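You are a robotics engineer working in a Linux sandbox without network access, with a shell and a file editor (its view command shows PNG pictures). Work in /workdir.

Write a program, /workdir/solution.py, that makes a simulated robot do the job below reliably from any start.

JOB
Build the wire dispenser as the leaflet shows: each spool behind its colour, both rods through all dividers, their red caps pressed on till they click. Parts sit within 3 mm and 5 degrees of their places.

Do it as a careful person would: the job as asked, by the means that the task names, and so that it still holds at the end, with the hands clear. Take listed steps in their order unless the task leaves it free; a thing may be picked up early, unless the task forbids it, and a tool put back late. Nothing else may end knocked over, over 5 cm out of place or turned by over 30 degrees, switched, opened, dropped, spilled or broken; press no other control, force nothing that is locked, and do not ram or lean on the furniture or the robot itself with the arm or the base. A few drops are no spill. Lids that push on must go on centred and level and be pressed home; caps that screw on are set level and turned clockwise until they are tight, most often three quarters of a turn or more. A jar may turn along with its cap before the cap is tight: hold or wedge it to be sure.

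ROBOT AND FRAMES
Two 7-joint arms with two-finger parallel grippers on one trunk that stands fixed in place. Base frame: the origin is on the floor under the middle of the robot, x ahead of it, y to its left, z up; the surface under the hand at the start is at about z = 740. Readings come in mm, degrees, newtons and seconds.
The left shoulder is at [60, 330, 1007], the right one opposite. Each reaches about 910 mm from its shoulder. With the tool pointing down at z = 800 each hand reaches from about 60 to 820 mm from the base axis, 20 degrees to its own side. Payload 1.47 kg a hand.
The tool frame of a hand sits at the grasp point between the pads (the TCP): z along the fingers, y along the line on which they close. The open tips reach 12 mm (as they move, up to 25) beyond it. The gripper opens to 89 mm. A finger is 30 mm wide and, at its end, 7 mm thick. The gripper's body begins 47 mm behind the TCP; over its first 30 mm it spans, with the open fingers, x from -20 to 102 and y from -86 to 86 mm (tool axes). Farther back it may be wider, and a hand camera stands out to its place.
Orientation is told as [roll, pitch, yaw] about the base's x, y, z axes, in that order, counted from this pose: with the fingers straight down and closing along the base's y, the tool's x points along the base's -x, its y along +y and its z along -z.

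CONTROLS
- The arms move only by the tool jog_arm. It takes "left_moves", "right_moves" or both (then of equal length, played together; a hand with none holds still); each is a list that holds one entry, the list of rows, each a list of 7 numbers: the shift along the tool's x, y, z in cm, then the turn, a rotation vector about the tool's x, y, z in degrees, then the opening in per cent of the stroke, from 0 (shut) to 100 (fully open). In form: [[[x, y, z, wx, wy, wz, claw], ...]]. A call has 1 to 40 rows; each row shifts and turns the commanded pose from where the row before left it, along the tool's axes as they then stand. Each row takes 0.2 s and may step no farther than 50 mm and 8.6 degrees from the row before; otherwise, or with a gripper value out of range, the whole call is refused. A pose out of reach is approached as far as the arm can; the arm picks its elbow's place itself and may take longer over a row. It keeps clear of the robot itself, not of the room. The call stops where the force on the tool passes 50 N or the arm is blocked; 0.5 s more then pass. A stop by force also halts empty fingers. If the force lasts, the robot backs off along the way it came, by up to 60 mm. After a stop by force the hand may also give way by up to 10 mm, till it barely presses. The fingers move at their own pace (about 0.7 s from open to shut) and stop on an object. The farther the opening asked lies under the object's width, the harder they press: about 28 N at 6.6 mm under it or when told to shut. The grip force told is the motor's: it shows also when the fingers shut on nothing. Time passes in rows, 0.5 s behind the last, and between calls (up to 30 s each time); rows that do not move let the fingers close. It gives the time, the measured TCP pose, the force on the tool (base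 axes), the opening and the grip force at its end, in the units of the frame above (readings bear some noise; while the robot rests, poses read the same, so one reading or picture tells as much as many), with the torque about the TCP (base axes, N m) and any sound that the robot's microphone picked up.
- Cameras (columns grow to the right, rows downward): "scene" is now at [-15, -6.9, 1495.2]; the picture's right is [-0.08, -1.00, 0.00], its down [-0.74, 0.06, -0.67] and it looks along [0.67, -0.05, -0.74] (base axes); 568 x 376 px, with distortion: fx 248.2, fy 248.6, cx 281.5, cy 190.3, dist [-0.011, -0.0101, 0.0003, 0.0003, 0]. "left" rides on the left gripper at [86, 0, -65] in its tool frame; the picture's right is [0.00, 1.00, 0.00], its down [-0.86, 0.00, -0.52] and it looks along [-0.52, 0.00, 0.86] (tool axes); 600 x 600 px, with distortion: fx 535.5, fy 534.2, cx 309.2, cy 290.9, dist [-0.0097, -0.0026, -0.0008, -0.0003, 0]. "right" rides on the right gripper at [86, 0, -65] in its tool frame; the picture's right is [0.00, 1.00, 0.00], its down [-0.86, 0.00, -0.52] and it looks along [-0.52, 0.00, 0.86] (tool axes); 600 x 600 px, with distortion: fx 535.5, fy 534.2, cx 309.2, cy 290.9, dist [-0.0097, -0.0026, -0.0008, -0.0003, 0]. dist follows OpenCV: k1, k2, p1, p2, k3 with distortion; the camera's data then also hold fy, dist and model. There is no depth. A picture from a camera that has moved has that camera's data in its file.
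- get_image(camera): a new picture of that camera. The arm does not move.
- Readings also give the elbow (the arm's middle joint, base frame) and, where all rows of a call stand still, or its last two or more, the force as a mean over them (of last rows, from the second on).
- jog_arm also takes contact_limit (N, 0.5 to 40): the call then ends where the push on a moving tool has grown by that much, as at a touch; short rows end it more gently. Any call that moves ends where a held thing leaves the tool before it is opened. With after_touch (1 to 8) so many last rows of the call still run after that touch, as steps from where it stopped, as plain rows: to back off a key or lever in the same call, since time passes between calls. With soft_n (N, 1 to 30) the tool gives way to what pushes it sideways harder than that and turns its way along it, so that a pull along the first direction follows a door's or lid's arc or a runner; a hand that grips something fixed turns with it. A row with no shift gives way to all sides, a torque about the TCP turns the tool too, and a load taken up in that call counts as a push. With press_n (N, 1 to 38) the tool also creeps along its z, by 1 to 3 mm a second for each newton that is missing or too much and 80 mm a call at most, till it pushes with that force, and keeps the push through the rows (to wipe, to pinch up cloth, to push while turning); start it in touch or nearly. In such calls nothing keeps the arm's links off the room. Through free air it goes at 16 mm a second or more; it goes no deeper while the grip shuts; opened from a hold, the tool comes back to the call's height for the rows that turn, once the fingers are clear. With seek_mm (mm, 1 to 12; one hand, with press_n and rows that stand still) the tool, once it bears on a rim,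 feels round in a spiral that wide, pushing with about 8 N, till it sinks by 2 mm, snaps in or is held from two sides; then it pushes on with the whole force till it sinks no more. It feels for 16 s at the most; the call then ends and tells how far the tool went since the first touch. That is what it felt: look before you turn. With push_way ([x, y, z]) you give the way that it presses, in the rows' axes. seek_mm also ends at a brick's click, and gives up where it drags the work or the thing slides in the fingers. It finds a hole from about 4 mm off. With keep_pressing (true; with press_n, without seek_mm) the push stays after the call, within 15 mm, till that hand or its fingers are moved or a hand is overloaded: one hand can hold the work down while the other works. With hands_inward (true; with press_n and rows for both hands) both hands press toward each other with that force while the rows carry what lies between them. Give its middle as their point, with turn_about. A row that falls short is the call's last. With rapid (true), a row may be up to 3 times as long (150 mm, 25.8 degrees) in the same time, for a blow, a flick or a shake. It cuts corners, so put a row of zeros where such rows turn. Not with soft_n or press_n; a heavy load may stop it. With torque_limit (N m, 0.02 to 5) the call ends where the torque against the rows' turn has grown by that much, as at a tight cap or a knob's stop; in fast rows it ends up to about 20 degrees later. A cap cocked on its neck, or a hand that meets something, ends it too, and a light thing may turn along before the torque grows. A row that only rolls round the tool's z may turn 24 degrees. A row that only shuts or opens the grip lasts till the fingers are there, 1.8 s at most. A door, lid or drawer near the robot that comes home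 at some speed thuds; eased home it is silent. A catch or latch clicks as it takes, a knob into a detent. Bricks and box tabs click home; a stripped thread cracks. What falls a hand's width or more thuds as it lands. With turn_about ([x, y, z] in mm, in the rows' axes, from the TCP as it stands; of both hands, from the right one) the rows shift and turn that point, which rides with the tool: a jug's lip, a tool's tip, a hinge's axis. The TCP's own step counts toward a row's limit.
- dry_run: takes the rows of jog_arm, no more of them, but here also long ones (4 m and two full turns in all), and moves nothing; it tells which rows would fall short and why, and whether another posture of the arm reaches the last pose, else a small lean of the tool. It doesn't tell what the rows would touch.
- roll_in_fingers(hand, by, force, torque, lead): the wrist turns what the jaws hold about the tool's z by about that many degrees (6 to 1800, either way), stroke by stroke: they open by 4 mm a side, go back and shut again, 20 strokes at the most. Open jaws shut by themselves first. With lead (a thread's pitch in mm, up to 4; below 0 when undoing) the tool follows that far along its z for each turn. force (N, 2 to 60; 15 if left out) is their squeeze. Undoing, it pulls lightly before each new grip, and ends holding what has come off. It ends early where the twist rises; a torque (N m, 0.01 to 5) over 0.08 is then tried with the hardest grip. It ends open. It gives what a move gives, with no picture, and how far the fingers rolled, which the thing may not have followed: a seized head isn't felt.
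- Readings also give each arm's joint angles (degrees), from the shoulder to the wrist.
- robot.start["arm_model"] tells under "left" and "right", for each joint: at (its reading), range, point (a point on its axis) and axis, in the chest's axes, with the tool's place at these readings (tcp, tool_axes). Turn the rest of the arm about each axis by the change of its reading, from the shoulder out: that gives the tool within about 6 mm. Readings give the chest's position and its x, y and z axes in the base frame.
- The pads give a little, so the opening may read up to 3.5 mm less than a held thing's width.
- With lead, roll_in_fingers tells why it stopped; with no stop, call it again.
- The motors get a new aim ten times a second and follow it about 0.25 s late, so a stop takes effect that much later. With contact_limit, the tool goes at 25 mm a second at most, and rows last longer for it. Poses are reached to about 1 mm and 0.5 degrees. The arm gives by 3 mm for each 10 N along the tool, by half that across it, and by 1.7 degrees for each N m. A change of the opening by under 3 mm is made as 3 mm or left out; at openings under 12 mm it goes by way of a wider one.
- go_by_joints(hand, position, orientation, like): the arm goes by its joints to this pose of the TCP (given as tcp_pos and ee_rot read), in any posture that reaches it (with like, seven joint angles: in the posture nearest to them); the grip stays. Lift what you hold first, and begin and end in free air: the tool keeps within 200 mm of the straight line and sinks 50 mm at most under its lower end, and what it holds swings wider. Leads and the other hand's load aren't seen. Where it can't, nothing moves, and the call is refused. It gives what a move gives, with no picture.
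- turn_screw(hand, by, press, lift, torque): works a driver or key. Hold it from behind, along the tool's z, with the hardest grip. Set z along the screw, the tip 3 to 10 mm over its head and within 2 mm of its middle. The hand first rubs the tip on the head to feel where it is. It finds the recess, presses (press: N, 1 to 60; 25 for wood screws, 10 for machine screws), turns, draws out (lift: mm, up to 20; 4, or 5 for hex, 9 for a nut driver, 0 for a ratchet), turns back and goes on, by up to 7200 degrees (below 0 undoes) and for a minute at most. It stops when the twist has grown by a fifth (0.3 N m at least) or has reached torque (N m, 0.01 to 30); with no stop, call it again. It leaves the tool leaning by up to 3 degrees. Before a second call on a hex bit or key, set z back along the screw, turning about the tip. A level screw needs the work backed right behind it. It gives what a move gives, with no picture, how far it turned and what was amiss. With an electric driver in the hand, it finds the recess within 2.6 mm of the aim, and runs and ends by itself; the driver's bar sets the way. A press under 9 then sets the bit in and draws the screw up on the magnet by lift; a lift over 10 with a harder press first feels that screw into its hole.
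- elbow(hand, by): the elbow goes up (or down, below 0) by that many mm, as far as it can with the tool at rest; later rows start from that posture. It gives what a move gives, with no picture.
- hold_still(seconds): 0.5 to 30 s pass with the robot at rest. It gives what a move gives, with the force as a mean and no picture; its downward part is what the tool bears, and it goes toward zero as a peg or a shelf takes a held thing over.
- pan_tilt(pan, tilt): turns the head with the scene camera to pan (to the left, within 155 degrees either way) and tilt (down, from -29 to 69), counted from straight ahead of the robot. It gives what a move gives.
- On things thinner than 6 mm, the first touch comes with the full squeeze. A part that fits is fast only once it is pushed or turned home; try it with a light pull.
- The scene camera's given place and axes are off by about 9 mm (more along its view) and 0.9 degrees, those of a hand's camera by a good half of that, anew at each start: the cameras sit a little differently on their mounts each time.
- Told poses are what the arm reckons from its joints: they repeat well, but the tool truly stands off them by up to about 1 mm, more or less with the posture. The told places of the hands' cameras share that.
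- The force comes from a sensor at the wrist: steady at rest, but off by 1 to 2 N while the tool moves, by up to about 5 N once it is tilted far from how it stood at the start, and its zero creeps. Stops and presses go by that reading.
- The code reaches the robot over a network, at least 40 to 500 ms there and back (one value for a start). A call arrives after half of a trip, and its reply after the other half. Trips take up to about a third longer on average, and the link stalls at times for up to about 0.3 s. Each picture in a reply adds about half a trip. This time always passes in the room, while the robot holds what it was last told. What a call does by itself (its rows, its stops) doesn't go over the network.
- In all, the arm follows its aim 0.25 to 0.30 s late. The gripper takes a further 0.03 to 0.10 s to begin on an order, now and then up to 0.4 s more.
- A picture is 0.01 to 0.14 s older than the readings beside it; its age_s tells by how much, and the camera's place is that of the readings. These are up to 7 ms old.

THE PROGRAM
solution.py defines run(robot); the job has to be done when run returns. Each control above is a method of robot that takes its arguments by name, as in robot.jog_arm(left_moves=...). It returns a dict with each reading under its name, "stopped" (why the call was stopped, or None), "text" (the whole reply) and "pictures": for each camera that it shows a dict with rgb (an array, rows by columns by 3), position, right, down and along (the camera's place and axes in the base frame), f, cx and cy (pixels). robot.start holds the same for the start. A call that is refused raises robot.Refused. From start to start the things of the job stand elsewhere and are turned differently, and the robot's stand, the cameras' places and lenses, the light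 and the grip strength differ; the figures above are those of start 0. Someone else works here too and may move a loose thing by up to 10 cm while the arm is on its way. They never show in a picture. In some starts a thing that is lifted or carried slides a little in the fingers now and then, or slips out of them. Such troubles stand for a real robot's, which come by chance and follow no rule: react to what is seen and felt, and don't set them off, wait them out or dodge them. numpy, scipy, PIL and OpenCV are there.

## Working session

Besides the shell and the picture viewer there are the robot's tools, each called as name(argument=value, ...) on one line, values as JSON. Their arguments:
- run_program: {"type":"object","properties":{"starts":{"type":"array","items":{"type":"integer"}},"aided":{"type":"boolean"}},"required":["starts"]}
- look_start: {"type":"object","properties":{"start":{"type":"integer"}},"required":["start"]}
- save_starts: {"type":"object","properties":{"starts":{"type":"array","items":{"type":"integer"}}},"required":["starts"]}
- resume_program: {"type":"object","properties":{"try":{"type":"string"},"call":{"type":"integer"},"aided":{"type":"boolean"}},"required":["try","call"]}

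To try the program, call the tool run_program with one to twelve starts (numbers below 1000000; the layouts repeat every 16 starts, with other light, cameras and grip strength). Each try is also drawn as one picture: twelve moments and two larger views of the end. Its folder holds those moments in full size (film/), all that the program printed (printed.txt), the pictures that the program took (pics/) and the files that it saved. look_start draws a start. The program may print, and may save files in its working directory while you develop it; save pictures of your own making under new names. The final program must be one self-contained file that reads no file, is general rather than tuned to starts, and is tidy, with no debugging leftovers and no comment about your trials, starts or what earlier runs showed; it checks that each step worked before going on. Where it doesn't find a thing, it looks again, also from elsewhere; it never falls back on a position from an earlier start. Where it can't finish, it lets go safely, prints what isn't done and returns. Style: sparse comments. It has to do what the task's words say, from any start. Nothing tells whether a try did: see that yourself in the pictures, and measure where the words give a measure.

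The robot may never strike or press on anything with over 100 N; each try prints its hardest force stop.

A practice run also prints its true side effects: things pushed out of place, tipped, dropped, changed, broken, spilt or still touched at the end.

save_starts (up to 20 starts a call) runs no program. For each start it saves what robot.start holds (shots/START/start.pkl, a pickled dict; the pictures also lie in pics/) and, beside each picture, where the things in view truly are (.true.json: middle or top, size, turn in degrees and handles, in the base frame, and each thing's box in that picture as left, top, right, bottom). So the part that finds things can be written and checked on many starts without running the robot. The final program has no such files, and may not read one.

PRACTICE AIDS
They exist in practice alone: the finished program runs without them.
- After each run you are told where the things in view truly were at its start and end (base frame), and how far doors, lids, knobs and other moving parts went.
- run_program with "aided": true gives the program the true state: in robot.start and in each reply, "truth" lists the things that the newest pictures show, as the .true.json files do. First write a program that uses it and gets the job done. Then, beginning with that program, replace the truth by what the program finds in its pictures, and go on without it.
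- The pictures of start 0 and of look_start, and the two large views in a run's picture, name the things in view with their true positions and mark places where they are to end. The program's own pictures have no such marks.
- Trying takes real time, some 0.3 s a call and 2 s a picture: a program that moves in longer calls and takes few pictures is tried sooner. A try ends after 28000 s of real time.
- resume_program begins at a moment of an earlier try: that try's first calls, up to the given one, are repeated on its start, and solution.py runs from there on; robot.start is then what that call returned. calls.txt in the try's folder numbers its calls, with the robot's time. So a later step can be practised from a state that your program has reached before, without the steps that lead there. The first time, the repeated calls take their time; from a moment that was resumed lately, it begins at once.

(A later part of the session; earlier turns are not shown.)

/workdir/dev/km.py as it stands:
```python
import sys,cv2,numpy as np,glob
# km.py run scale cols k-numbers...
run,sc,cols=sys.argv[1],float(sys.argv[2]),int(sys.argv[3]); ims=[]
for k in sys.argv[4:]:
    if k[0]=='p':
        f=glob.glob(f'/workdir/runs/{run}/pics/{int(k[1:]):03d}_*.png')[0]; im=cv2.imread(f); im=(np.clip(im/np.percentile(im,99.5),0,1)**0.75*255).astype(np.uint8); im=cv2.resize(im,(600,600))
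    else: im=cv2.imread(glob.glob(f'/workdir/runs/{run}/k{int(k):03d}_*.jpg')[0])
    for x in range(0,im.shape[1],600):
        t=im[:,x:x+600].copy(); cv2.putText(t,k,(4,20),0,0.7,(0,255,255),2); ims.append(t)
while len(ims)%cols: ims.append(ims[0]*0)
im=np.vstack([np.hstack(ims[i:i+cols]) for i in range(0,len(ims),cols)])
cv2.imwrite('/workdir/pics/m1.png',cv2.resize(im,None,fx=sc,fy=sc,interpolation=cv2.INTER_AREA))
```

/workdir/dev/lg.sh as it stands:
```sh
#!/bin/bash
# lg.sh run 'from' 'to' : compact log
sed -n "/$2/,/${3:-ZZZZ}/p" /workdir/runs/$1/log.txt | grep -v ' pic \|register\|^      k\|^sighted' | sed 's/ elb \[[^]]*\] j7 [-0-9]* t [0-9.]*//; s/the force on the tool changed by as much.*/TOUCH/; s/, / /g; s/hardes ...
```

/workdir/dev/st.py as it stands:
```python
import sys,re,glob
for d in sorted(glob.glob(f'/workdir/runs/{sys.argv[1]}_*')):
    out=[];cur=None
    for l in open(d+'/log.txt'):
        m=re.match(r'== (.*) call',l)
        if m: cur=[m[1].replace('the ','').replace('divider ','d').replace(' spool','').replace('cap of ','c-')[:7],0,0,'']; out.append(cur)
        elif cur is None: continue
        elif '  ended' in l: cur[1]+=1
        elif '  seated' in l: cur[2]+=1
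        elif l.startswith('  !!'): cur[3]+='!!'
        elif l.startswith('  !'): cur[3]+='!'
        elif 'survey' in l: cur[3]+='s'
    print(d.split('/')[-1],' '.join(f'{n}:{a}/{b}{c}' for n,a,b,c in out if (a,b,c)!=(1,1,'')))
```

run_program(starts=[28,29,30,31,32,33,34,35,36,37])

```text
start 28: the program ran to its end; ended at 1137 s after 648 calls; force stops 0; side effects: none; picture: runs/022_start28/film.png
truly, at the start (base frame, mm): plywood divider middle [698.0, 273.0, 787.0], turned -90.0 degrees; plywood divider middle [698.0, 236.0, 787.0], turned -90.0 degrees; plywood divider middle [698.0, 199.0, 787.0], turned -90.0 degrees; plywood divider middle [698.0, 161.0, 787.0], turned -90.0 degrees; plywood divider middle [698.0, 124.0, 787.0], turned -90.0 degrees; plywood divider middle [698.0, 87.0, 787.0], turned -90.0 degrees; red spool middle [699.0, -460.0, 771.0], turned 180.0 degrees; yellow spool middle [699.0, -310.0, 771.0], turned -180.0 degrees; green spool middle [699.0, -510.0, 771.0], turned -180.0 degrees; blue spool middle [699.0, -360.0, 771.0], turned -180.0 degrees; black spool middle [699.0, -410.0, 771.0], turned 180.0 degrees; locking rod middle [497.0, -405.0, 761.0], turned 0.0 degrees; locking rod middle [539.0, -405.0, 761.0], turned -180.0 degrees; rod cap middle [503.0, 150.0, 758.0], turned -173.0 degrees; rod cap middle [547.0, 150.0, 758.0], turned -173.0 degrees; dispenser base middle [588.0, -120.0, 751.0], turned -90.0 degrees
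truly, at the end (base frame, mm): plywood divider middle [589.0, -207.0, 789.0], turned -90.0 degrees; plywood divider middle [589.0, -173.0, 789.0], turned -90.0 degrees; plywood divider middle [589.0, -138.0, 789.0], turned -90.0 degrees; plywood divider middle [589.0, -102.0, 789.0], turned -90.0 degrees; plywood divider middle [589.0, -67.0, 789.0], turned -90.0 degrees; plywood divider middle [589.0, -33.0, 789.0], turned -90.0 degrees; red spool middle [589.0, -50.0, 792.0], turned 180.0 degrees; yellow spool middle [589.0, -85.0, 792.0], turned 180.0 degrees; green spool middle [589.0, -120.0, 792.0], turned -180.0 degrees; blue spool middle [589.0, -155.0, 792.0], turned 180.0 degrees; black spool middle [589.0, -190.0, 792.0], turned 180.0 degrees; locking rod middle [565.0, -121.0, 818.0], turned 0.0 degrees; locking rod middle [611.0, -122.0, 818.0], turned -180.0 degrees; rod cap middle [565.0, -18.0, 818.0], turned 180.0 degrees; rod cap middle [611.0, -19.0, 818.0], turned -180.0 degrees; dispenser base middle [588.0, -120.0, 751.0], turned -90.0 degrees
TROUBLE divider 4 a part slipped out of the left hand

start 29: the program ran to its end; ended at 1210 s after 649 calls; force stops 0; side effects: none; picture: runs/022_start29/film.png
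truly, at the start (base frame, mm): plywood divider middle [698.0, 423.0, 787.0], turned -90.0 degrees; plywood divider middle [698.0, 386.0, 787.0], turned -90.0 degrees; plywood divider middle [698.0, 349.0, 787.0], turned -90.0 degrees; plywood divider middle [698.0, 312.0, 787.0], turned -90.0 degrees; plywood divider middle [698.0, 275.0, 787.0], turned -90.0 degrees; plywood divider middle [698.0, 238.0, 787.0], turned -90.0 degrees; red spool middle [699.0, -310.0, 771.0], turned -180.0 degrees; yellow spool middle [699.0, -160.0, 771.0], turned -180.0 degrees; green spool middle [699.0, -360.0, 771.0], turned -180.0 degrees; blue spool middle [699.0, -210.0, 771.0], turned -180.0 degrees; black spool middle [699.0, -260.0, 771.0], turned -180.0 degrees; locking rod middle [497.0, -255.0, 761.0], turned 0.0 degrees; locking rod middle [539.0, -255.0, 761.0], turned -180.0 degrees; rod cap middle [503.0, 300.0, 758.0], turned -173.0 degrees; rod cap middle [547.0, 300.0, 758.0], turned -173.0 degrees; dispenser base middle [588.0, 30.0, 751.0], turned -90.0 degrees
truly, at the end (base frame, mm): plywood divider middle [589.0, -57.0, 789.0], turned -90.0 degrees; plywood divider middle [589.0, -22.0, 789.0], turned -90.0 degrees; plywood divider middle [589.0, 13.0, 789.0], turned -90.0 degrees; plywood divider middle [588.0, 48.0, 789.0], turned -90.0 degrees; plywood divider middle [588.0, 83.0, 789.0], turned -90.0 degrees; plywood divider middle [588.0, 118.0, 789.0], turned -90.0 degrees; red spool middle [588.0, 100.0, 792.0], turned -180.0 degrees; yellow spool middle [589.0, 65.0, 792.0], turned -180.0 degrees; green spool middle [589.0, 30.0, 792.0], turned -179.0 degrees; blue spool middle [589.0, -5.0, 792.0], turned 180.0 degrees; black spool middle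 [589.0, -40.0, 792.0], turned -180.0 degrees; locking rod middle [565.0, 29.0, 818.0], turned 1.0 degrees; locking rod middle [611.0, 28.0, 818.0], turned -179.0 degrees; rod cap middle [564.0, 132.0, 818.0], turned -179.0 degrees; rod cap middle [610.0, 131.0, 818.0], turned -180.0 degrees; dispenser base middle [588.0, 30.0, 751.0], turned -90.0 degrees

start 30: the program ran to its end; ended at 981 s after 623 calls; force stops 0; side effects: none; picture: runs/022_start30/film.png
truly, at the start (base frame, mm): plywood divider middle [698.0, 423.0, 787.0], turned -90.0 degrees; plywood divider middle [698.0, 386.0, 787.0], turned -90.0 degrees; plywood divider middle [698.0, 349.0, 787.0], turned -90.0 degrees; plywood divider middle [698.0, 312.0, 787.0], turned -90.0 degrees; plywood divider middle [698.0, 275.0, 787.0], turned -90.0 degrees; plywood divider middle [698.0, 238.0, 787.0], turned -90.0 degrees; red spool middle [699.0, -310.0, 771.0], turned -180.0 degrees; yellow spool middle [699.0, -160.0, 771.0], turned -180.0 degrees; green spool middle [699.0, -360.0, 771.0], turned -180.0 degrees; blue spool middle [699.0, -210.0, 771.0], turned -180.0 degrees; black spool middle [699.0, -260.0, 771.0], turned -180.0 degrees; locking rod middle [497.0, -255.0, 761.0], turned 0.0 degrees; locking rod middle [539.0, -255.0, 761.0], turned -180.0 degrees; rod cap middle [503.0, 300.0, 758.0], turned -173.0 degrees; rod cap middle [547.0, 300.0, 758.0], turned -173.0 degrees; dispenser base middle [588.0, 30.0, 751.0], turned -90.0 degrees
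truly, at the end (base frame, mm): plywood divider middle [588.0, -57.0, 789.0], turned -90.0 degrees; plywood divider middle [588.0, -22.0, 789.0], turned -90.0 degrees; plywood divider middle [588.0, 13.0, 789.0], turned -90.0 degrees; plywood divider middle [588.0, 48.0, 789.0], turned -90.0 degrees; plywood divider middle [588.0, 83.0, 789.0], turned -90.0 degrees; plywood divider middle [588.0, 118.0, 789.0], turned -90.0 degrees; red spool middle [589.0, 101.0, 792.0], turned 180.0 degrees; yellow spool middle [589.0, 66.0, 792.0], turned 180.0 degrees; green spool middle [589.0, 30.0, 792.0], turned 180.0 degrees; blue spool middle [589.0, -5.0, 792.0], turned -180.0 degrees; black spool middle [588.0, -39.0, 792.0], turned -180.0 degrees; locking rod middle [610.0, 29.0, 818.0], turned 0.0 degrees; locking rod middle [564.0, 28.0, 818.0], turned 180.0 degrees; rod cap middle [565.0, 131.0, 818.0], turned 180.0 degrees; rod cap middle [611.0, 132.0, 818.0], turned 180.0 degrees; dispenser base middle [588.0, 30.0, 751.0], turned -90.0 degrees

start 31: the program ran to its end; ended at 1126 s after 625 calls; force stops 0; side effects: none; picture: runs/022_start31/film.png
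truly, at the start (base frame, mm): plywood divider middle [698.0, 423.0, 787.0], turned -90.0 degrees; plywood divider middle [698.0, 386.0, 787.0], turned -90.0 degrees; plywood divider middle [698.0, 349.0, 787.0], turned -90.0 degrees; plywood divider middle [698.0, 312.0, 787.0], turned -90.0 degrees; plywood divider middle [698.0, 275.0, 787.0], turned -90.0 degrees; plywood divider middle [698.0, 238.0, 787.0], turned -90.0 degrees; red spool middle [699.0, -310.0, 771.0], turned -180.0 degrees; yellow spool middle [699.0, -160.0, 771.0], turned -180.0 degrees; green spool middle [699.0, -360.0, 771.0], turned -180.0 degrees; blue spool middle [699.0, -210.0, 771.0], turned -180.0 degrees; black spool middle [699.0, -260.0, 771.0], turned -180.0 degrees; locking rod middle [497.0, -255.0, 761.0], turned 0.0 degrees; locking rod middle [539.0, -255.0, 761.0], turned -180.0 degrees; rod cap middle [503.0, 300.0, 758.0], turned -173.0 degrees; rod cap middle [547.0, 300.0, 758.0], turned -173.0 degrees
truly, at the end (base frame, mm): plywood divider middle [588.0, -57.0, 789.0], turned -90.0 degrees; plywood divider middle [589.0, -22.0, 789.0], turned -90.0 degrees; plywood divider middle [589.0, 13.0, 789.0], turned -90.0 degrees; plywood divider middle [589.0, 48.0, 789.0], turned -90.0 degrees; plywood divider middle [588.0, 83.0, 789.0], turned -90.0 degrees; plywood divider middle [588.0, 118.0, 789.0], turned -90.0 degrees; red spool middle [589.0, 100.0, 792.0], turned 180.0 degrees; yellow spool middle [589.0, 65.0, 792.0], turned -180.0 degrees; green spool middle [589.0, 30.0, 792.0], turned -180.0 degrees; blue spool middle [589.0, -5.0, 792.0], turned -180.0 degrees; black spool middle [589.0, -39.0, 792.0], turned 180.0 degrees; locking rod middle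 [565.0, 29.0, 818.0], turned 0.0 degrees; locking rod middle [611.0, 29.0, 818.0], turned 180.0 degrees; rod cap middle [565.0, 132.0, 818.0], turned 180.0 degrees; rod cap middle [611.0, 132.0, 818.0], turned 180.0 degrees; dispenser base middle [588.0, 30.0, 751.0], turned -90.0 degrees

start 32: the program ran to its end; ended at 962 s after 601 calls; force stops 0; side effects: none; picture: runs/022_start32/film.png
truly, at the start (base frame, mm): plywood divider middle [698.0, 323.0, 787.0], turned -90.0 degrees; plywood divider middle [698.0, 286.0, 787.0], turned -90.0 degrees; plywood divider middle [698.0, 249.0, 787.0], turned -90.0 degrees; plywood divider middle [698.0, 211.0, 787.0], turned -90.0 degrees; plywood divider middle [698.0, 174.0, 787.0], turned -90.0 degrees; plywood divider middle [698.0, 137.0, 787.0], turned -90.0 degrees; red spool middle [699.0, -410.0, 771.0], turned 180.0 degrees; yellow spool middle [699.0, -260.0, 771.0], turned -180.0 degrees; green spool middle [699.0, -460.0, 771.0], turned -180.0 degrees; blue spool middle [699.0, -310.0, 771.0], turned -180.0 degrees; black spool middle [699.0, -360.0, 771.0], turned 180.0 degrees; locking rod middle [497.0, -355.0, 761.0], turned 0.0 degrees; locking rod middle [539.0, -355.0, 761.0], turned -180.0 degrees; rod cap middle [503.0, 200.0, 758.0], turned -173.0 degrees; rod cap middle [547.0, 200.0, 758.0], turned -173.0 degrees; dispenser base middle [588.0, -70.0, 751.0], turned -90.0 degrees
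truly, at the end (base frame, mm): plywood divider middle [588.0, -157.0, 789.0], turned -90.0 degrees; plywood divider middle [588.0, -123.0, 789.0], turned -90.0 degrees; plywood divider middle [588.0, -88.0, 789.0], turned -90.0 degrees; plywood divider middle [588.0, -52.0, 789.0], turned -90.0 degrees; plywood divider middle [588.0, -17.0, 789.0], turned -90.0 degrees; plywood divider middle [588.0, 18.0, 789.0], turned -90.0 degrees; red spool middle [589.0, 0.0, 792.0], turned 180.0 degrees; yellow spool middle [589.0, -34.0, 792.0], turned 180.0 degrees; green spool middle [589.0, -70.0, 792.0], turned -180.0 degrees; blue spool middle [589.0, -105.0, 792.0], turned -180.0 degrees; black spool middle [589.0, -140.0, 792.0], turned 180.0 degrees; locking rod middle [565.0, -72.0, 818.0], turned 0.0 degrees; locking rod middle [611.0, -72.0, 818.0], turned 180.0 degrees; rod cap middle [565.0, 31.0, 818.0], turned 180.0 degrees; rod cap middle [611.0, 31.0, 818.0], turned 180.0 degrees; dispenser base middle [588.0, -70.0, 751.0], turned -90.0 degrees

start 33: the program ran to its end; ended at 1125 s after 615 calls; force stops 0; side effects: none; picture: runs/022_start33/film.png
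truly, at the start (base frame, mm): plywood divider middle [698.0, 323.0, 787.0], turned -90.0 degrees; plywood divider middle [698.0, 286.0, 787.0], turned -90.0 degrees; plywood divider middle [698.0, 249.0, 787.0], turned -90.0 degrees; plywood divider middle [698.0, 212.0, 787.0], turned -90.0 degrees; plywood divider middle [698.0, 175.0, 787.0], turned -90.0 degrees; plywood divider middle [698.0, 138.0, 787.0], turned -90.0 degrees; red spool middle [699.0, -410.0, 771.0], turned -180.0 degrees; yellow spool middle [699.0, -260.0, 771.0], turned -180.0 degrees; green spool middle [699.0, -460.0, 771.0], turned -180.0 degrees; blue spool middle [699.0, -310.0, 771.0], turned -180.0 degrees; black spool middle [699.0, -360.0, 771.0], turned -180.0 degrees; locking rod middle [497.0, -355.0, 761.0], turned 0.0 degrees; locking rod middle [539.0, -355.0, 761.0], turned -180.0 degrees; rod cap middle [503.0, 200.0, 758.0], turned -173.0 degrees; rod cap middle [547.0, 200.0, 758.0], turned -173.0 degrees; dispenser base middle [588.0, -70.0, 751.0], turned -90.0 degrees
truly, at the end (base frame, mm): plywood divider middle [588.0, -157.0, 789.0], turned -90.0 degrees; plywood divider middle [588.0, -122.0, 789.0], turned -90.0 degrees; plywood divider middle [588.0, -87.0, 789.0], turned -90.0 degrees; plywood divider middle [588.0, -52.0, 789.0], turned -90.0 degrees; plywood divider middle [588.0, -17.0, 789.0], turned -90.0 degrees; plywood divider middle [588.0, 18.0, 789.0], turned -90.0 degrees; red spool middle [588.0, 0.0, 792.0], turned -180.0 degrees; yellow spool middle [588.0, -34.0, 792.0], turned -180.0 degrees; green spool middle [589.0, -70.0, 792.0], turned -180.0 degrees; blue spool middle [589.0, -105.0, 792.0], turned -179.0 degrees; black spool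 middle [589.0, -139.0, 792.0], turned -180.0 degrees; locking rod middle [564.0, -70.0, 818.0], turned 0.0 degrees; locking rod middle [610.0, -70.0, 818.0], turned -180.0 degrees; rod cap middle [564.0, 33.0, 818.0], turned -180.0 degrees; rod cap middle [610.0, 33.0, 818.0], turned -180.0 degrees; dispenser base middle [588.0, -70.0, 751.0], turned -90.0 degrees

start 34: the program ran to its end; ended at 1163 s after 625 calls; force stops 0; side effects: none; picture: runs/022_start34/film.png
truly, at the start (base frame, mm): plywood divider middle [698.0, 323.0, 787.0], turned -90.0 degrees; plywood divider middle [698.0, 286.0, 787.0], turned -90.0 degrees; plywood divider middle [698.0, 249.0, 787.0], turned -90.0 degrees; plywood divider middle [698.0, 212.0, 787.0], turned -90.0 degrees; plywood divider middle [698.0, 175.0, 787.0], turned -90.0 degrees; plywood divider middle [698.0, 138.0, 787.0], turned -90.0 degrees; red spool middle [699.0, -410.0, 771.0], turned -180.0 degrees; yellow spool middle [699.0, -260.0, 771.0], turned -180.0 degrees; green spool middle [699.0, -460.0, 771.0], turned -180.0 degrees; blue spool middle [699.0, -310.0, 771.0], turned -180.0 degrees; black spool middle [699.0, -360.0, 771.0], turned -180.0 degrees; locking rod middle [497.0, -355.0, 761.0], turned 0.0 degrees; locking rod middle [539.0, -355.0, 761.0], turned -180.0 degrees; rod cap middle [503.0, 200.0, 758.0], turned -173.0 degrees; rod cap middle [547.0, 200.0, 758.0], turned -173.0 degrees; dispenser base middle [588.0, -70.0, 751.0], turned -90.0 degrees
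truly, at the end (base frame, mm): plywood divider middle [588.0, -157.0, 789.0], turned -90.0 degrees; plywood divider middle [588.0, -122.0, 789.0], turned -90.0 degrees; plywood divider middle [588.0, -87.0, 789.0], turned -90.0 degrees; plywood divider middle [588.0, -52.0, 789.0], turned -90.0 degrees; plywood divider middle [588.0, -17.0, 789.0], turned -90.0 degrees; plywood divider middle [588.0, 18.0, 789.0], turned -90.0 degrees; red spool middle [588.0, 0.0, 792.0], turned -180.0 degrees; yellow spool middle [588.0, -34.0, 792.0], turned -180.0 degrees; green spool middle [588.0, -70.0, 792.0], turned -180.0 degrees; blue spool middle [589.0, -105.0, 792.0], turned -180.0 degrees; black spool middle [589.0, -139.0, 792.0], turned -180.0 degrees; locking rod middle [564.0, -71.0, 818.0], turned 0.0 degrees; locking rod middle [610.0, -71.0, 818.0], turned -180.0 degrees; rod cap middle [564.0, 32.0, 818.0], turned -180.0 degrees; rod cap middle [610.0, 32.0, 818.0], turned -180.0 degrees; dispenser base middle [588.0, -70.0, 751.0], turned -90.0 degrees
TROUBLE divider 4 a part slipped out of the left hand

start 35: the program ran to its end; ended at 1182 s after 712 calls; force stops 0; side effects: none; picture: runs/022_start35/film.png
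truly, at the start (base frame, mm): plywood divider middle [748.0, 373.0, 787.0], turned -90.0 degrees; plywood divider middle [748.0, 336.0, 787.0], turned -90.0 degrees; plywood divider middle [748.0, 299.0, 787.0], turned -90.0 degrees; plywood divider middle [748.0, 262.0, 787.0], turned -90.0 degrees; plywood divider middle [748.0, 225.0, 787.0], turned -90.0 degrees; plywood divider middle [748.0, 188.0, 787.0], turned -90.0 degrees; red spool middle [749.0, -360.0, 771.0], turned -180.0 degrees; yellow spool middle [749.0, -210.0, 771.0], turned -180.0 degrees; green spool middle [749.0, -410.0, 771.0], turned -180.0 degrees; blue spool middle [749.0, -260.0, 771.0], turned -180.0 degrees; black spool middle [749.0, -310.0, 771.0], turned -180.0 degrees; locking rod middle [547.0, -305.0, 761.0], turned 0.0 degrees; locking rod middle [589.0, -305.0, 761.0], turned -180.0 degrees; rod cap middle [553.0, 250.0, 758.0], turned -173.0 degrees; rod cap middle [597.0, 250.0, 758.0], turned -173.0 degrees; dispenser base middle [638.0, -20.0, 751.0], turned -90.0 degrees
truly, at the end (base frame, mm): plywood divider middle [638.0, -107.0, 789.0], turned -90.0 degrees; plywood divider middle [638.0, -72.0, 789.0], turned -90.0 degrees; plywood divider middle [638.0, -37.0, 789.0], turned -90.0 degrees; plywood divider middle [639.0, -2.0, 789.0], turned -90.0 degrees; plywood divider middle [639.0, 33.0, 789.0], turned -90.0 degrees; plywood divider middle [638.0, 68.0, 789.0], turned -90.0 degrees; red spool middle [639.0, 50.0, 792.0], turned -180.0 degrees; yellow spool middle [639.0, 16.0, 792.0], turned 180.0 degrees; green spool middle [639.0, -20.0, 792.0], turned -180.0 degrees; blue spool middle [639.0, -55.0, 792.0], turned -180.0 degrees; black spool middle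 [639.0, -90.0, 792.0], turned -180.0 degrees; locking rod middle [661.0, -22.0, 818.0], turned 0.0 degrees; locking rod middle [615.0, -22.0, 818.0], turned 180.0 degrees; rod cap middle [615.0, 81.0, 818.0], turned 180.0 degrees; rod cap middle [661.0, 81.0, 818.0], turned 180.0 degrees

start 36: the program ran to its end; ended at 1220 s after 610 calls; force stops 0; side effects: none; picture: runs/022_start36/film.png
truly, at the start (base frame, mm): plywood divider middle [698.0, 423.0, 787.0], turned -90.0 degrees; plywood divider middle [698.0, 386.0, 787.0], turned -90.0 degrees; plywood divider middle [698.0, 349.0, 787.0], turned -90.0 degrees; plywood divider middle [698.0, 312.0, 787.0], turned -90.0 degrees; plywood divider middle [698.0, 275.0, 787.0], turned -90.0 degrees; plywood divider middle [698.0, 238.0, 787.0], turned -90.0 degrees; red spool middle [699.0, -310.0, 771.0], turned -180.0 degrees; yellow spool middle [699.0, -160.0, 771.0], turned -180.0 degrees; green spool middle [699.0, -360.0, 771.0], turned -180.0 degrees; blue spool middle [699.0, -210.0, 771.0], turned -180.0 degrees; black spool middle [699.0, -260.0, 771.0], turned -180.0 degrees; locking rod middle [497.0, -255.0, 761.0], turned 0.0 degrees; locking rod middle [539.0, -255.0, 761.0], turned -180.0 degrees; rod cap middle [503.0, 300.0, 758.0], turned -173.0 degrees; rod cap middle [547.0, 300.0, 758.0], turned -173.0 degrees; module grid middle [533.0, -940.0, 745.0], turned -86.0 degrees
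truly, at the end (base frame, mm): plywood divider middle [589.0, -57.0, 789.0], turned -90.0 degrees; plywood divider middle [589.0, -22.0, 789.0], turned -90.0 degrees; plywood divider middle [589.0, 13.0, 789.0], turned -90.0 degrees; plywood divider middle [589.0, 48.0, 789.0], turned -90.0 degrees; plywood divider middle [588.0, 83.0, 789.0], turned -90.0 degrees; plywood divider middle [588.0, 118.0, 789.0], turned -90.0 degrees; red spool middle [589.0, 99.0, 792.0], turned 180.0 degrees; yellow spool middle [589.0, 65.0, 792.0], turned 180.0 degrees; green spool middle [589.0, 30.0, 792.0], turned -180.0 degrees; blue spool middle [589.0, -5.0, 792.0], turned 180.0 degrees; black spool middle [589.0, -39.0, 792.0], turned -180.0 degrees; locking rod middle [565.0, 29.0, 818.0], turned 0.0 degrees; locking rod middle [611.0, 29.0, 818.0], turned -180.0 degrees; rod cap middle [564.0, 132.0, 818.0], turned -180.0 degrees; rod cap middle [611.0, 132.0, 818.0], turned -180.0 degrees; dispenser base middle [588.0, 30.0, 751.0], turned -90.0 degrees

start 37: the program ran to its end; ended at 1236 s after 613 calls; force stops 0; side effects: none; picture: runs/022_start37/film.png
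truly, at the start (base frame, mm): plywood divider middle [698.0, 423.0, 787.0], turned -90.0 degrees; plywood divider middle [698.0, 386.0, 787.0], turned -90.0 degrees; plywood divider middle [698.0, 349.0, 787.0], turned -90.0 degrees; plywood divider middle [698.0, 312.0, 787.0], turned -90.0 degrees; plywood divider middle [698.0, 275.0, 787.0], turned -90.0 degrees; plywood divider middle [698.0, 238.0, 787.0], turned -90.0 degrees; red spool middle [699.0, -310.0, 771.0], turned -180.0 degrees; yellow spool middle [699.0, -160.0, 771.0], turned -180.0 degrees; green spool middle [699.0, -360.0, 771.0], turned -180.0 degrees; blue spool middle [699.0, -210.0, 771.0], turned -180.0 degrees; black spool middle [699.0, -260.0, 771.0], turned -180.0 degrees; locking rod middle [497.0, -255.0, 761.0], turned 0.0 degrees; locking rod middle [539.0, -255.0, 761.0], turned -180.0 degrees; rod cap middle [503.0, 300.0, 758.0], turned -173.0 degrees; rod cap middle [547.0, 300.0, 758.0], turned -173.0 degrees; dispenser base middle [588.0, 30.0, 751.0], turned -90.0 degrees
truly, at the end (base frame, mm): plywood divider middle [589.0, -57.0, 789.0], turned -90.0 degrees; plywood divider middle [589.0, -22.0, 789.0], turned -90.0 degrees; plywood divider middle [589.0, 13.0, 789.0], turned -90.0 degrees; plywood divider middle [589.0, 48.0, 789.0], turned -90.0 degrees; plywood divider middle [589.0, 83.0, 789.0], turned -90.0 degrees; plywood divider middle [589.0, 118.0, 789.0], turned -90.0 degrees; red spool middle [589.0, 101.0, 792.0], turned -180.0 degrees; yellow spool middle [589.0, 66.0, 792.0], turned -180.0 degrees; green spool middle [588.0, 30.0, 792.0], turned 0.0 degrees; blue spool middle [589.0, -5.0, 792.0], turned -180.0 degrees; black spool middle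 [589.0, -39.0, 792.0], turned -180.0 degrees; locking rod middle [565.0, 29.0, 818.0], turned 0.0 degrees; locking rod middle [611.0, 29.0, 818.0], turned 180.0 degrees; rod cap middle [565.0, 132.0, 818.0], turned -180.0 degrees; rod cap middle [611.0, 132.0, 818.0], turned 180.0 degrees; dispenser base middle [588.0, 30.0, 751.0], turned -90.0 degrees
```

```bash
cd /workdir; python3 dev/st.py 022; grep -c tipped runs/022*/log.txt; grep -h '!' runs/022*/log.txt | cut -c1-150
```

```text
022_start28 d4:1/2!!ss
022_start29 black:2/1 c-rear :3/1
022_start30 green:2/1 rear ro:1/1!
022_start31 d4:2/1 black:2/1
022_start32 
022_start33 rear ro:2/1
022_start34 d4:0/1!! c-rear :1/2
022_start35 rear ro:1/1! front r:1/1!!!!!s!s!s
022_start36 
022_start37 
runs/022_start28/log.txt:0
runs/022_start29/log.txt:1
runs/022_start30/log.txt:1
runs/022_start31/log.txt:1
runs/022_start32/log.txt:0
runs/022_start33/log.txt:0
runs/022_start34/log.txt:0
runs/022_start35/log.txt:0
runs/022_start36/log.txt:0
runs/022_start37/log.txt:0
  !! Slipped('a part slipped out of the left hand')
  ! the part is not where it was seen
  !! Slipped('a part slipped out of the left hand')
  ! the part is not where it was seen
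  ! the part is not where it was seen
  ! the part is not where it was seen
  ! the part is not where it was seen
  ! the fingers met something on the way down
  ! the part is not where it was seen
  ! the fingers met something on the way down
  ! the part is not where it was seen
```

```bash
cd /workdir && for r in 022_start28 022_start34; do grep -B7 -A14 '!!' runs/$r/log.txt | grep -v ' pic \|^      k' | sed 's/ elb \[[^]]*\] j7 [-0-9]* t [0-9.]*//; s/, / /g' | cut -c1-210; echo; done
```

```text
  #164 l [692.5 198.1 873.3] [0.0 9.7 180.0] F [0.1 0.0 0.3] op 18.3 0.0 
  #165 l [692.6 198.9 835.6] [0.0 9.7 -180.0] F [-0.2 0.1 0.2] op 18.3 0.1 
  #166 l [692.6 199.0 835.8] [0.0 9.8 -180.0] F [-0.1 0.2 0.3] op 8.1 28.1 
  #167 l [692.9 199.0 854.1] [0.0 9.7 -180.0] F [0.1 0.0 -0.2] op 8.1 27.8 
  #168 l [692.3 198.5 944.1] [0.0 9.6 -180.0] F [0.0 0.0 -0.7] op 8.1 27.3 
  #169 l [608.4 -61.7 945.7] [0.0 9.8 180.0] F [0.1 0.0 0.4] op 0.0 22.9 heard: thud | stopped in row 7 (left hand): the held thing left the tool; the commanded pose is now the measured one
  !! Slipped('a part slipped out of the left hand')
  #170 l [608.4 -61.3 945.6] [0.0 9.7 -180.0] F [0.0 0.0 0.3] op 18.9 0.1 
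  #171 l [600.6 -62.2 989.7] [0.0 9.7 -180.0] F [0.0 0.0 0.3] op 18.9 0.0 
  #172 l [588.6 -137.5 933.8] [0.4 11.9 -179.8] F [0.1 -0.2 0.2] op 88.7 0.1 
   register [ 0.16  0.24  0.29  0.01  0.21 -0.  ] 0.77
  #174 l [565.0 -97.0 925.0] [20.9 20.3 -168.8] F [-0.1 0.2 0.2] op 88.7 0.1 
   register [-0.03  0.19  0.33  0.08  0.32  0.03] 0.83
   seated [ 0.92 -1.33 -5.19 -1.89 -1.4   0.06] 0.34
  elbow left 21 -> -19 5 [ 25.  23.  16. 106. -18.  24.  61.]
  #176 l [565.4 -96.9 924.9] [21.0 20.3 -168.6] F [0.0 0.1 0.4] op 88.7 0.1 
  #177 l [565.3 -97.3 925.2] [20.8 20.1 -168.8] F [0.0 -0.2 0.3] op 88.7 0.1 
  #178 l [490.8 154.1 990.5] [6.8 16.8 -176.8] F [0.1 -0.1 0.2] op 88.7 0.1 

  #172 l [607.4 -13.0 944.6] [0.1 10.1 -179.9] F [-0.8 0.1 0.1] op 8.1 27.5 
  #173 l [583.7 -88.1 944.3] [0.1 10.1 -179.9] F [-0.4 -0.1 -0.1] op 8.1 28.0 
  #174 r [528.3 -301.8 979.9] [0.1 -5.7 131.7] F [-0.1 -0.1 0.2] op 88.7 0.0 
  #175 r [588.1 -227.0 946.5] [0.0 -23.2 90.1] F [0.8 1.0 -0.1] op 88.7 0.0 
   register [-0.09 -0.54  0.24 -0.02  0.22 -0.11] 0.97
  #177 l [583.4 -87.6 875.2] [0.1 10.1 -179.9] F [-0.7 -0.3 0.3] op 0.0 23.1 stopped in row 4 (left hand): the held thing left the tool; the commanded pose is now the measured one
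  !! Slipped('a part slipped out of the left hand')
  #178 l [583.4 -87.7 875.5] [0.1 10.1 -179.9] F [-0.7 -0.3 0.3] op 18.8 0.0 
  #179 l [575.4 -87.1 919.5] [0.1 10.1 -179.9] F [-0.5 -0.2 -0.2] op 18.8 0.0 
  #180 r [518.7 -315.8 985.6] [0.0 -2.7 138.6] F [0.1 0.0 0.3] op 88.7 0.0 
  #181 r [460.1 -391.7 1019.4] [-0.2 14.8 179.9] F [0.7 0.8 0.3] op 88.7 0.1 
  #182 l [594.8 -93.3 933.8] [-2.5 9.0 179.7] F [-0.6 0.0 -0.4] op 88.7 0.1 
   register [0.01 0.99 0.17 0.01 0.07 0.05] 0.79
  #184 l [565.6 -45.1 925.3] [21.5 19.7 -168.3] F [-1.2 0.2 -0.1] op 88.7 0.1 
   register [ 0.22 -0.29 -0.09 -0.01  0.23  0.05] 0.89
   seated [ 0.61 -0.03  0.07  0.   -0.3   0.22] 0.84
== divider 5 call 185
  #186 l [651.1 211.7 942.0] [4.9 22.5 -177.0] F [-0.4 -0.2 0.2] op 88.7 0.1 
```

```bash
cd /workdir && W=190 dev/lg.sh 022_start28 '!! Slipped' '== divider 5' | grep -v '^  #' | head -40; echo; W=170 dev/lg.sh 022_start35 '== the rear rod' '== the cap' | grep -v '^  #\|guess\|feel' | head -70
```

```text
  !! Slipped('a part slipped out of the left hand')
   seated [ 0.92 -1.33 -5.19 -1.89 -1.4   0.06] 0.34
  elbow left 21 -> -19 5 [ 25.  23.  16. 106. -18.  24.  61.]
   guess 0.85 [632.  -2. 779.] tilt 89.0 low -2.3
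   guess 0.73 [632.  -2. 778.] tilt 89.0 low -2.7
   guess 0.39 [655.   1. 806.] tilt 79.0 low 21.4
   guess 0.21 [602. -13. 870.] tilt 59.0 low 84.5
   guess 0.77 [630.   1. 778.] tilt 85.0 low -4.6
   guess 0.19 [666. -12. 813.] tilt 84.0 low 23.7
   guess 0.28 [637. -33. 819.] tilt 85.0 low 35.1
   guess 0.35 [723. 104. 802.] tilt 81.0 low 8.3
   guess 0.29 [721.  72. 808.] tilt 86.0 low 19.2
   guess 0.22 [610. -16. 797.] tilt 86.0 low 4.9
  survey [([632.1 -2.1 778.6] 89 False)]
   guess 0.9 [631.  -3. 781.] tilt 89.0 low -0.0
   guess 0.76 [631.  -3. 781.] tilt 89.0 low -0.3
   guess 0.52 [616.  -4. 781.] tilt 90.0 low -0.2
   guess 0.46 [643. -12. 774.] tilt 78.0 low -16.2
   guess 0.41 [593.  -5. 780.] tilt 90.0 low -2.8
   guess 0.18 [722. 103. 788.] tilt 89.0 low 0.8
   guess 0.76 [631.  -3. 781.] tilt 89.0 low -0.3
   guess 0.17 [656.   7. 825.] tilt 82.0 low 36.3
   guess 0.14 [722. 129. 808.] tilt 78.0 low 16.5
   guess 0.38 [721.  63. 813.] tilt 80.0 low 21.6
  survey [([631.4 -3.2 780.8] 91 False)]
  no hold
  near [631.51  -2.76 741.11  -0.03   0.03   4.23] 0.77
  hover [630.97  -2.74 740.2    0.21   0.28   4.27] [0.76 0.87]
   held [ 0.25  0.48 -2.28  0.56 -0.18 -0.08] at [  0.41 -18.42  22.06   0.56  -0.08   0.28] [(0.89) (0.71)]
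   held [-0.01 -0.56 -0.38 -0.23  0.06 -0.03] at [  0.37 -17.7    6.27  -0.16   0.08   0.28] [(0.91) (0.46)]
   entry [ 0.27 -0.3  16.87]
   ended [ 0.09 -0.28  0.38]
   seated [ 0.21 -0.15  0.19 -0.06 -0.49 -0.01] 0.83
== divider 5 call 229

== the rear rod call 415
  near [ 592.55 -396.35  754.08   -0.18    0.     -0.12] 0.54
  ! the part is not where it was seen
  near [ 549.78 -395.6   754.75   -0.38   -0.      0.16] 0.74
  hover [ 547.19 -394.54  760.79   -0.19    0.      0.22] [0.73 0.83]
   plate [ 0.6   0.57 -0.03  0.    0.   -0.12] 0.63 1.0
   head [-0.12  0.21 -0.81 -0.15 -0.    0.19] 1.0
   plate [ 0.16 -0.06 -0.    0.   -0.   -0.01] 0.61 1.0
   plate [-0.2   0.05 -0.11  0.01 -0.    0.12] 0.59 1.0
   held [ 0.87 -0.12 -1.51  0.57 -0.    0.05] at [  23.06 -305.73   55.48    0.57   -0.     -0.28] [(0.9) (0.77)]
   entry [  -0.   -200.38    0.79]
   ended [   0.45 -104.08   -0.11]
   seated [ 0.68 -1.54 -0.08  0.01  0.   -0.01] 0.97
   bias 0.8246261174072353
== the front rod call 458
  elbow right 10 -> -26 4 [  3. -12.   3. 139. -29.  32.  80.]
  near [ 596.79 -403.89  744.72   -0.62   -0.      0.08] 0.54
  ! the part is not where it was seen
  near [ 594.54 -396.4   749.8    -0.97   -0.     -0.19] 0.49
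  ! the part is not where it was seen
  near [ 591.77 -395.22  755.68   -0.84    0.01   -0.2 ] 0.52
  ! the part is not where it was seen
  near [ 593.69 -396.16  751.08   -0.56   -0.     -0.13] 0.63
  hover [ 595.57 -398.61  746.81    0.02    0.      0.26] [0.62 0.41]
  ! the fingers met something on the way down
  elbow right 3 -> 4 1 [-26. -19.  23. 138.  -4.  47.  41.]
  elbow right 0 -> 1 1 [-12. -52.  -5. 154.   5.  49. -18.]
  elbow right 56 -> -24 5 [  7. -26.  -7. 151. -30.  32.  74.]
  near [ 594.37 -396.02  752.14   -0.72   -0.      0.03] 0.55
  ! the part is not where it was seen
  elbow left 26 -> -1 2 [ -6.  -1.  23. 114. -14.  38.  27.]
  elbow left 18 -> -5 2 [  6. -48.  22. 149.   5.  48.  23.]
  elbow left 5 -> 6 1 [-12.  -5.   7. 119.   5.  35.  -8.]
  elbow right 1 -> -5 3 [-19. -36.  47. 151. -29.  27.  42.]
  elbow right 3 -> -20 5 [ -7. -28.  -8. 151.  43.  30. -39.]
  survey [([590.7 -303.7 762.0] 89 np.True_)]
  elbow right 18 -> 18 1 [  3. -27. -24. 148.  44.  33. -44.]
  elbow right 49 -> -16 11 [ -4. -12.   0. 149. -51.  14. 107.]
  near [ 601.76 -398.07  749.2    -0.84    0.     -0.  ] 0.63
  hover [ 603.74 -395.53  744.73   -0.27    0.01    0.29] [0.66 0.4 ]
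  ! the fingers met something on the way down
  survey [([590.9 -305.1 760.9] 89 np.True_)]
  near [ 594.95 -396.27  750.68   -0.91   -0.     -0.17] 0.73
  hover [ 596.28 -398.21  747.83    0.04    0.01    0.31] [0.76 0.36]
  ! the part is not where it was seen
  elbow right 6 -> -36 5 [ -2.  18.   2. 109.  -2.  53.  92.]
  survey [([590.1 -304.2 759.4] 91 np.True_)]
  elbow right 24 -> 25 1 [-13.   2. -20. 120.  57.  47. -58.]
  elbow right 54 -> -21 6 [-14.  -6.   5. 144. -49.  10. 100.]
  near [ 588.68 -393.94  764.57    0.52   -0.      0.45] 0.74
  hover [ 590.39 -394.52  760.88   -0.29    0.      0.25] [0.73 0.67]
   plate [ 1.17  0.79 -0.11  0.    0.   -0.21] 0.6 1.0
   head [ 0.26  0.17 -0.59 -0.17  0.   -0.08] 1.0
   plate [ 0.03  0.02 -0.16  0.01  0.   -0.01] 0.61 1.0
   held [ 2.01 -0.28 -1.05  0.53  0.   -0.17] at [ -22.47 -305.59   55.32    0.53    0.     -0.6 ] [(0.94) (0.74)]
   entry [  -0.05 -199.94    0.92]
   ended [   0.25 -104.6    -0.1 ]
   seated [ 0.45 -1.55 -0.44  0.01 -0.    0.01] 0.94
   bias 0.6000126147240787
== the cap of the rear rod call 607
```

```bash
cd /workdir && sed -n '/== the rear rod/,/== the cap/p' runs/022_start35/log.txt | grep 'pic\|near\|hover\|  k\|sighted' | head -44 | cut -c1-200
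```

```text
  #417 pic 116 right
sighted [([547.1, -395.6, 757.6, 0.2], (0.88)), ([590.2, -395.2, 758.2, 0.3], (0.86))]
  #420 pic 117 right
  near [ 592.55 -396.35  754.08   -0.18    0.     -0.12] 0.54
  #423 pic 118 right
  near [ 549.78 -395.6   754.75   -0.38   -0.      0.16] 0.74
  #425 pic 119 right
  hover [ 547.19 -394.54  760.79   -0.19    0.      0.22] [0.73 0.83]
      k045
  #434 pic 120 left
  #437 pic 121 right
      k046
  #438 pic 122 left
  #441 pic 123 left
      k047
  #458 pic 124 right
      k048
  #460 pic 125 right
sighted [([590.6, -395.5, 757.7, 0.2], (0.87))]
  #465 pic 126 right
  near [ 596.79 -403.89  744.72   -0.62   -0.      0.08] 0.54
  #469 pic 127 right
sighted [([590.3, -395.9, 758.5, 0.0], (0.82))]
  #472 pic 128 right
  near [ 594.54 -396.4   749.8    -0.97   -0.     -0.19] 0.49
  #476 pic 129 right
sighted [([590.2, -395.3, 760.0, 0.2], (0.84))]
  #479 pic 130 right
  near [ 591.77 -395.22  755.68   -0.84    0.01   -0.2 ] 0.52
  #483 pic 131 right
sighted [([592.7, -396.2, 757.4, 0.1], (0.86))]
  #486 pic 132 right
  near [ 593.69 -396.16  751.08   -0.56   -0.     -0.13] 0.63
  #488 pic 133 right
  hover [ 595.57 -398.61  746.81    0.02    0.      0.26] [0.62 0.41]
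      k049
  #495 pic 134 right
sighted [([592.4, -394.3, 758.7, 0.5], (0.77))]
  #500 pic 135 right
  near [ 594.37 -396.02  752.14   -0.72   -0.      0.03] 0.55
  #503 pic 136 left
sighted []
  #508 pic 137 left
sighted []
```

```bash
cd /workdir && python3 dev/km.py 022_start35 0.75 3 p125 p126 p128 49 45
```

```text
Traceback (most recent call last):
  File "/workdir/dev/km.py", line 6, in <module>
    f=glob.glob(f'/workdir/runs/{run}/pics/{int(k[1:]):03d}_*.png')[0]; im=cv2.imread(f); im=(np.clip(im/np.percentile(im,99.5),0,1)**0.75*255).astype(np.uint8); im=cv2.resize(im,(600,600))
      ~~~~~~~~~~~~~~~~~~~~~~~~~~~~~~~~~~~~~~~~~~~~~~~~~~~~~~~~~~~~~^^^
IndexError: list index out of range
```

View /workdir/pics/m1.png

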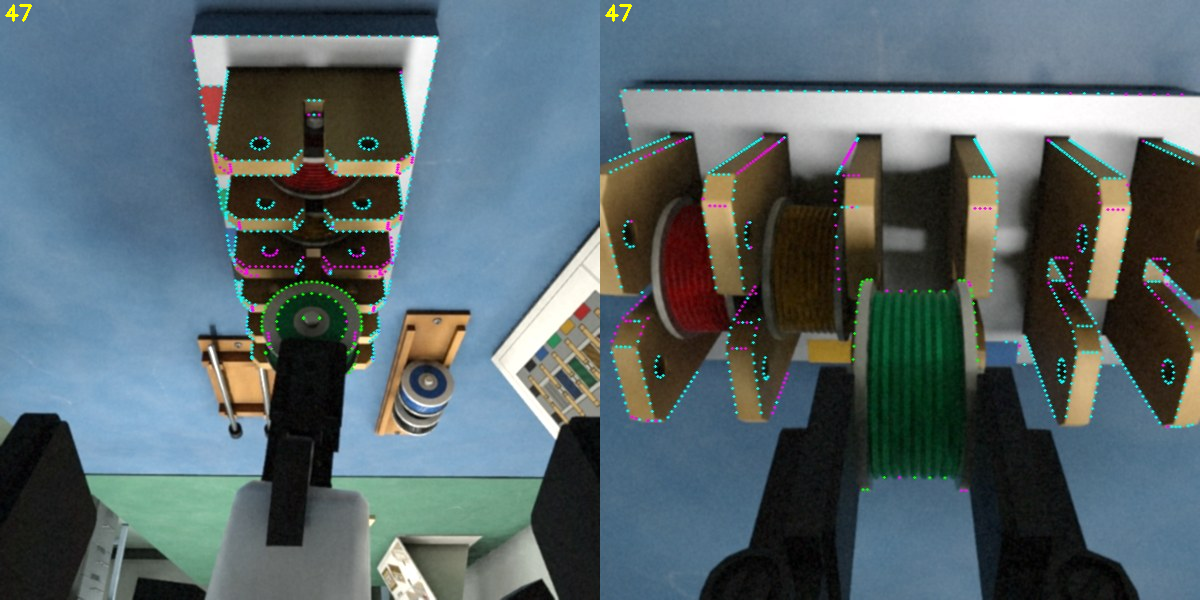

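```bash
cd /workdir && ls runs/022_start35/pics | wc -l; ls runs/022_start35/pics | tail -5; python3 dev/km.py 022_start35 1 2 49 45
```

```text
366
743_right.png
744_left.json
744_left.png
771_left.json
771_left.png
```

View /workdir/pics/m1.png

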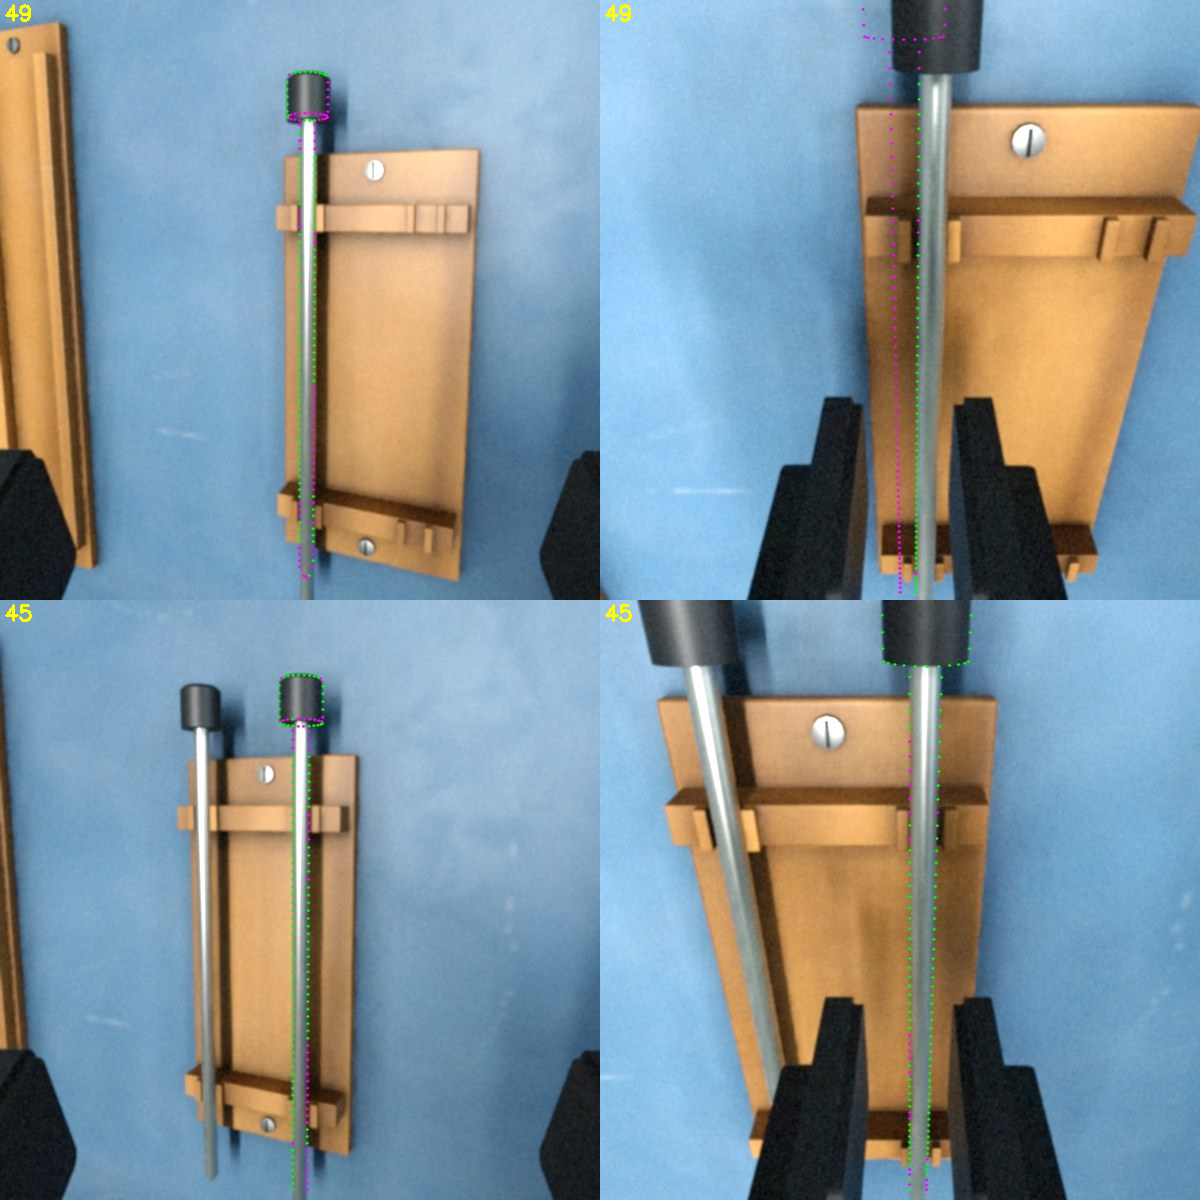

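```bash
cd /workdir && cat dev/rec.py; ls dev
```

```text
import pickle, glob, json, cv2, numpy as np
import sol
from sol import *
np.set_printoptions(precision=2, suppress=True, linewidth=170)
def replies(run):
    out=[]; f=open(f'/workdir/runs/{run}/replies.pkl','rb')
    while True:
        try: out.append(pickle.load(f))
        except EOFError: break
    files=[x for x in sorted(glob.glob(f'/workdir/runs/{run}/pics/*.png'), key=lambda s:int(s.split('/')[-1].split('_')[0])) if '/000_' not in x]
    pics=[r for n,k,r in out if n=='get_image']
    for r,fn in zip(pics, files[len(files)-len(pics):]):
        for p in r['pictures'].values(): p['file']=fn
    return out
def withrgb(p):
    p=dict(p); p['rgb']=cv2.imread(p['file'])[...,::-1].copy(); return p
def toolpose(r,h): return frame(r[h+'_tcp_pos'],Rotation.from_euler('xyz',r[h+'_ee_rot'],degrees=True).as_matrix())@DOWN
def shots(run):
    out=[]; last=None
    for n,k,r in replies(run):
        if n=='get_image': out.append((k['camera'],r['pictures'][k['camera']],last))
        elif 'time_s' in r: last=r
    return out
def view(shot,mount=np.eye(4),gains=np.ones(3)):
    c,p,r=shot
    return View(withrgb(p),mount,gains,[s for h in ('left','right') for s in hand_solid(toolpose(r,h),r[h+'_opening'])])
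def show(v,items=(),solids=(),sc=1,crop=None):
    im=(np.clip(v.rgb/np.percentile(v.rgb,99.5),0,1)**0.75*255).astype(np.uint8)
    im=cv2.resize(im,None,fx=sc,fy=sc,interpolation=cv2.INTER_CUBIC)
    for shape,pose in items:
        P,T=visible_edges(shape,v,pose,solids)
        if not len(P): continue
        _,_,found,at=find_edges(shape,v,pose,P,T,3)
        for q,ok in zip(v.project(apply(pose,P)),found&(abs(at)<1.3)):
            x,y=np.round((q+.5)*sc-.5).astype(int); im[y:y+2,x:x+2]=(0,255,0) if ok else (255,0,255)
    if crop is not None:
        c=(v.project(crop[0])*sc).astype(int); h=crop[1]; im=cv2.copyMakeBorder(im,h,h,h,h,0); c=np.clip(c,0,600*sc); im=im[c[1]:c[1]+2*h,c[0]:c[0]+2*h]
    return im
def sheet(ims,cols,f='/workdir/pics/m1.png',sc=1):
    ims=list(ims)
    while len(ims)%cols: ims.append(ims[0]*0)
    im=np.vstack([np.hstack(ims[i:i+cols]) for i in range(0,len(ims),cols)])
    if sc!=1: im=cv2.resize(im,None,fx=sc,fy=sc,interpolation=cv2.INTER_AREA)
    cv2.imwrite(f,im[...,::-1])
base.py
cal.py
cal0.pkl
cal_007_start0.pkl
cal_007_start3.pkl
cal_007_start6.pkl
crop.py
e1.py
e2.py
e3.py
e4.py
ed.py
hr.py
jl.py
jw.py
km.py
lg.sh
m1.py
mont.py
rec.py
s1.py
s2.py
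s3.py
s4.py
shim.py
sol.py
sold.py
st.py
t1.py
t10.py
t11.py
t12.py
t13.py
t14.py
t2.py
t20.py
t21.py
t22.py
t23.py
t24.py
t25.py
t26.py
t27.py
t28.py
t29.py
t3.py
t4.py
t5.py
t6.py
t7.py
t8.py
t9.py
vis.py
x_drop.py
x_one.py
x_probe.py
x_rodviews.py
```

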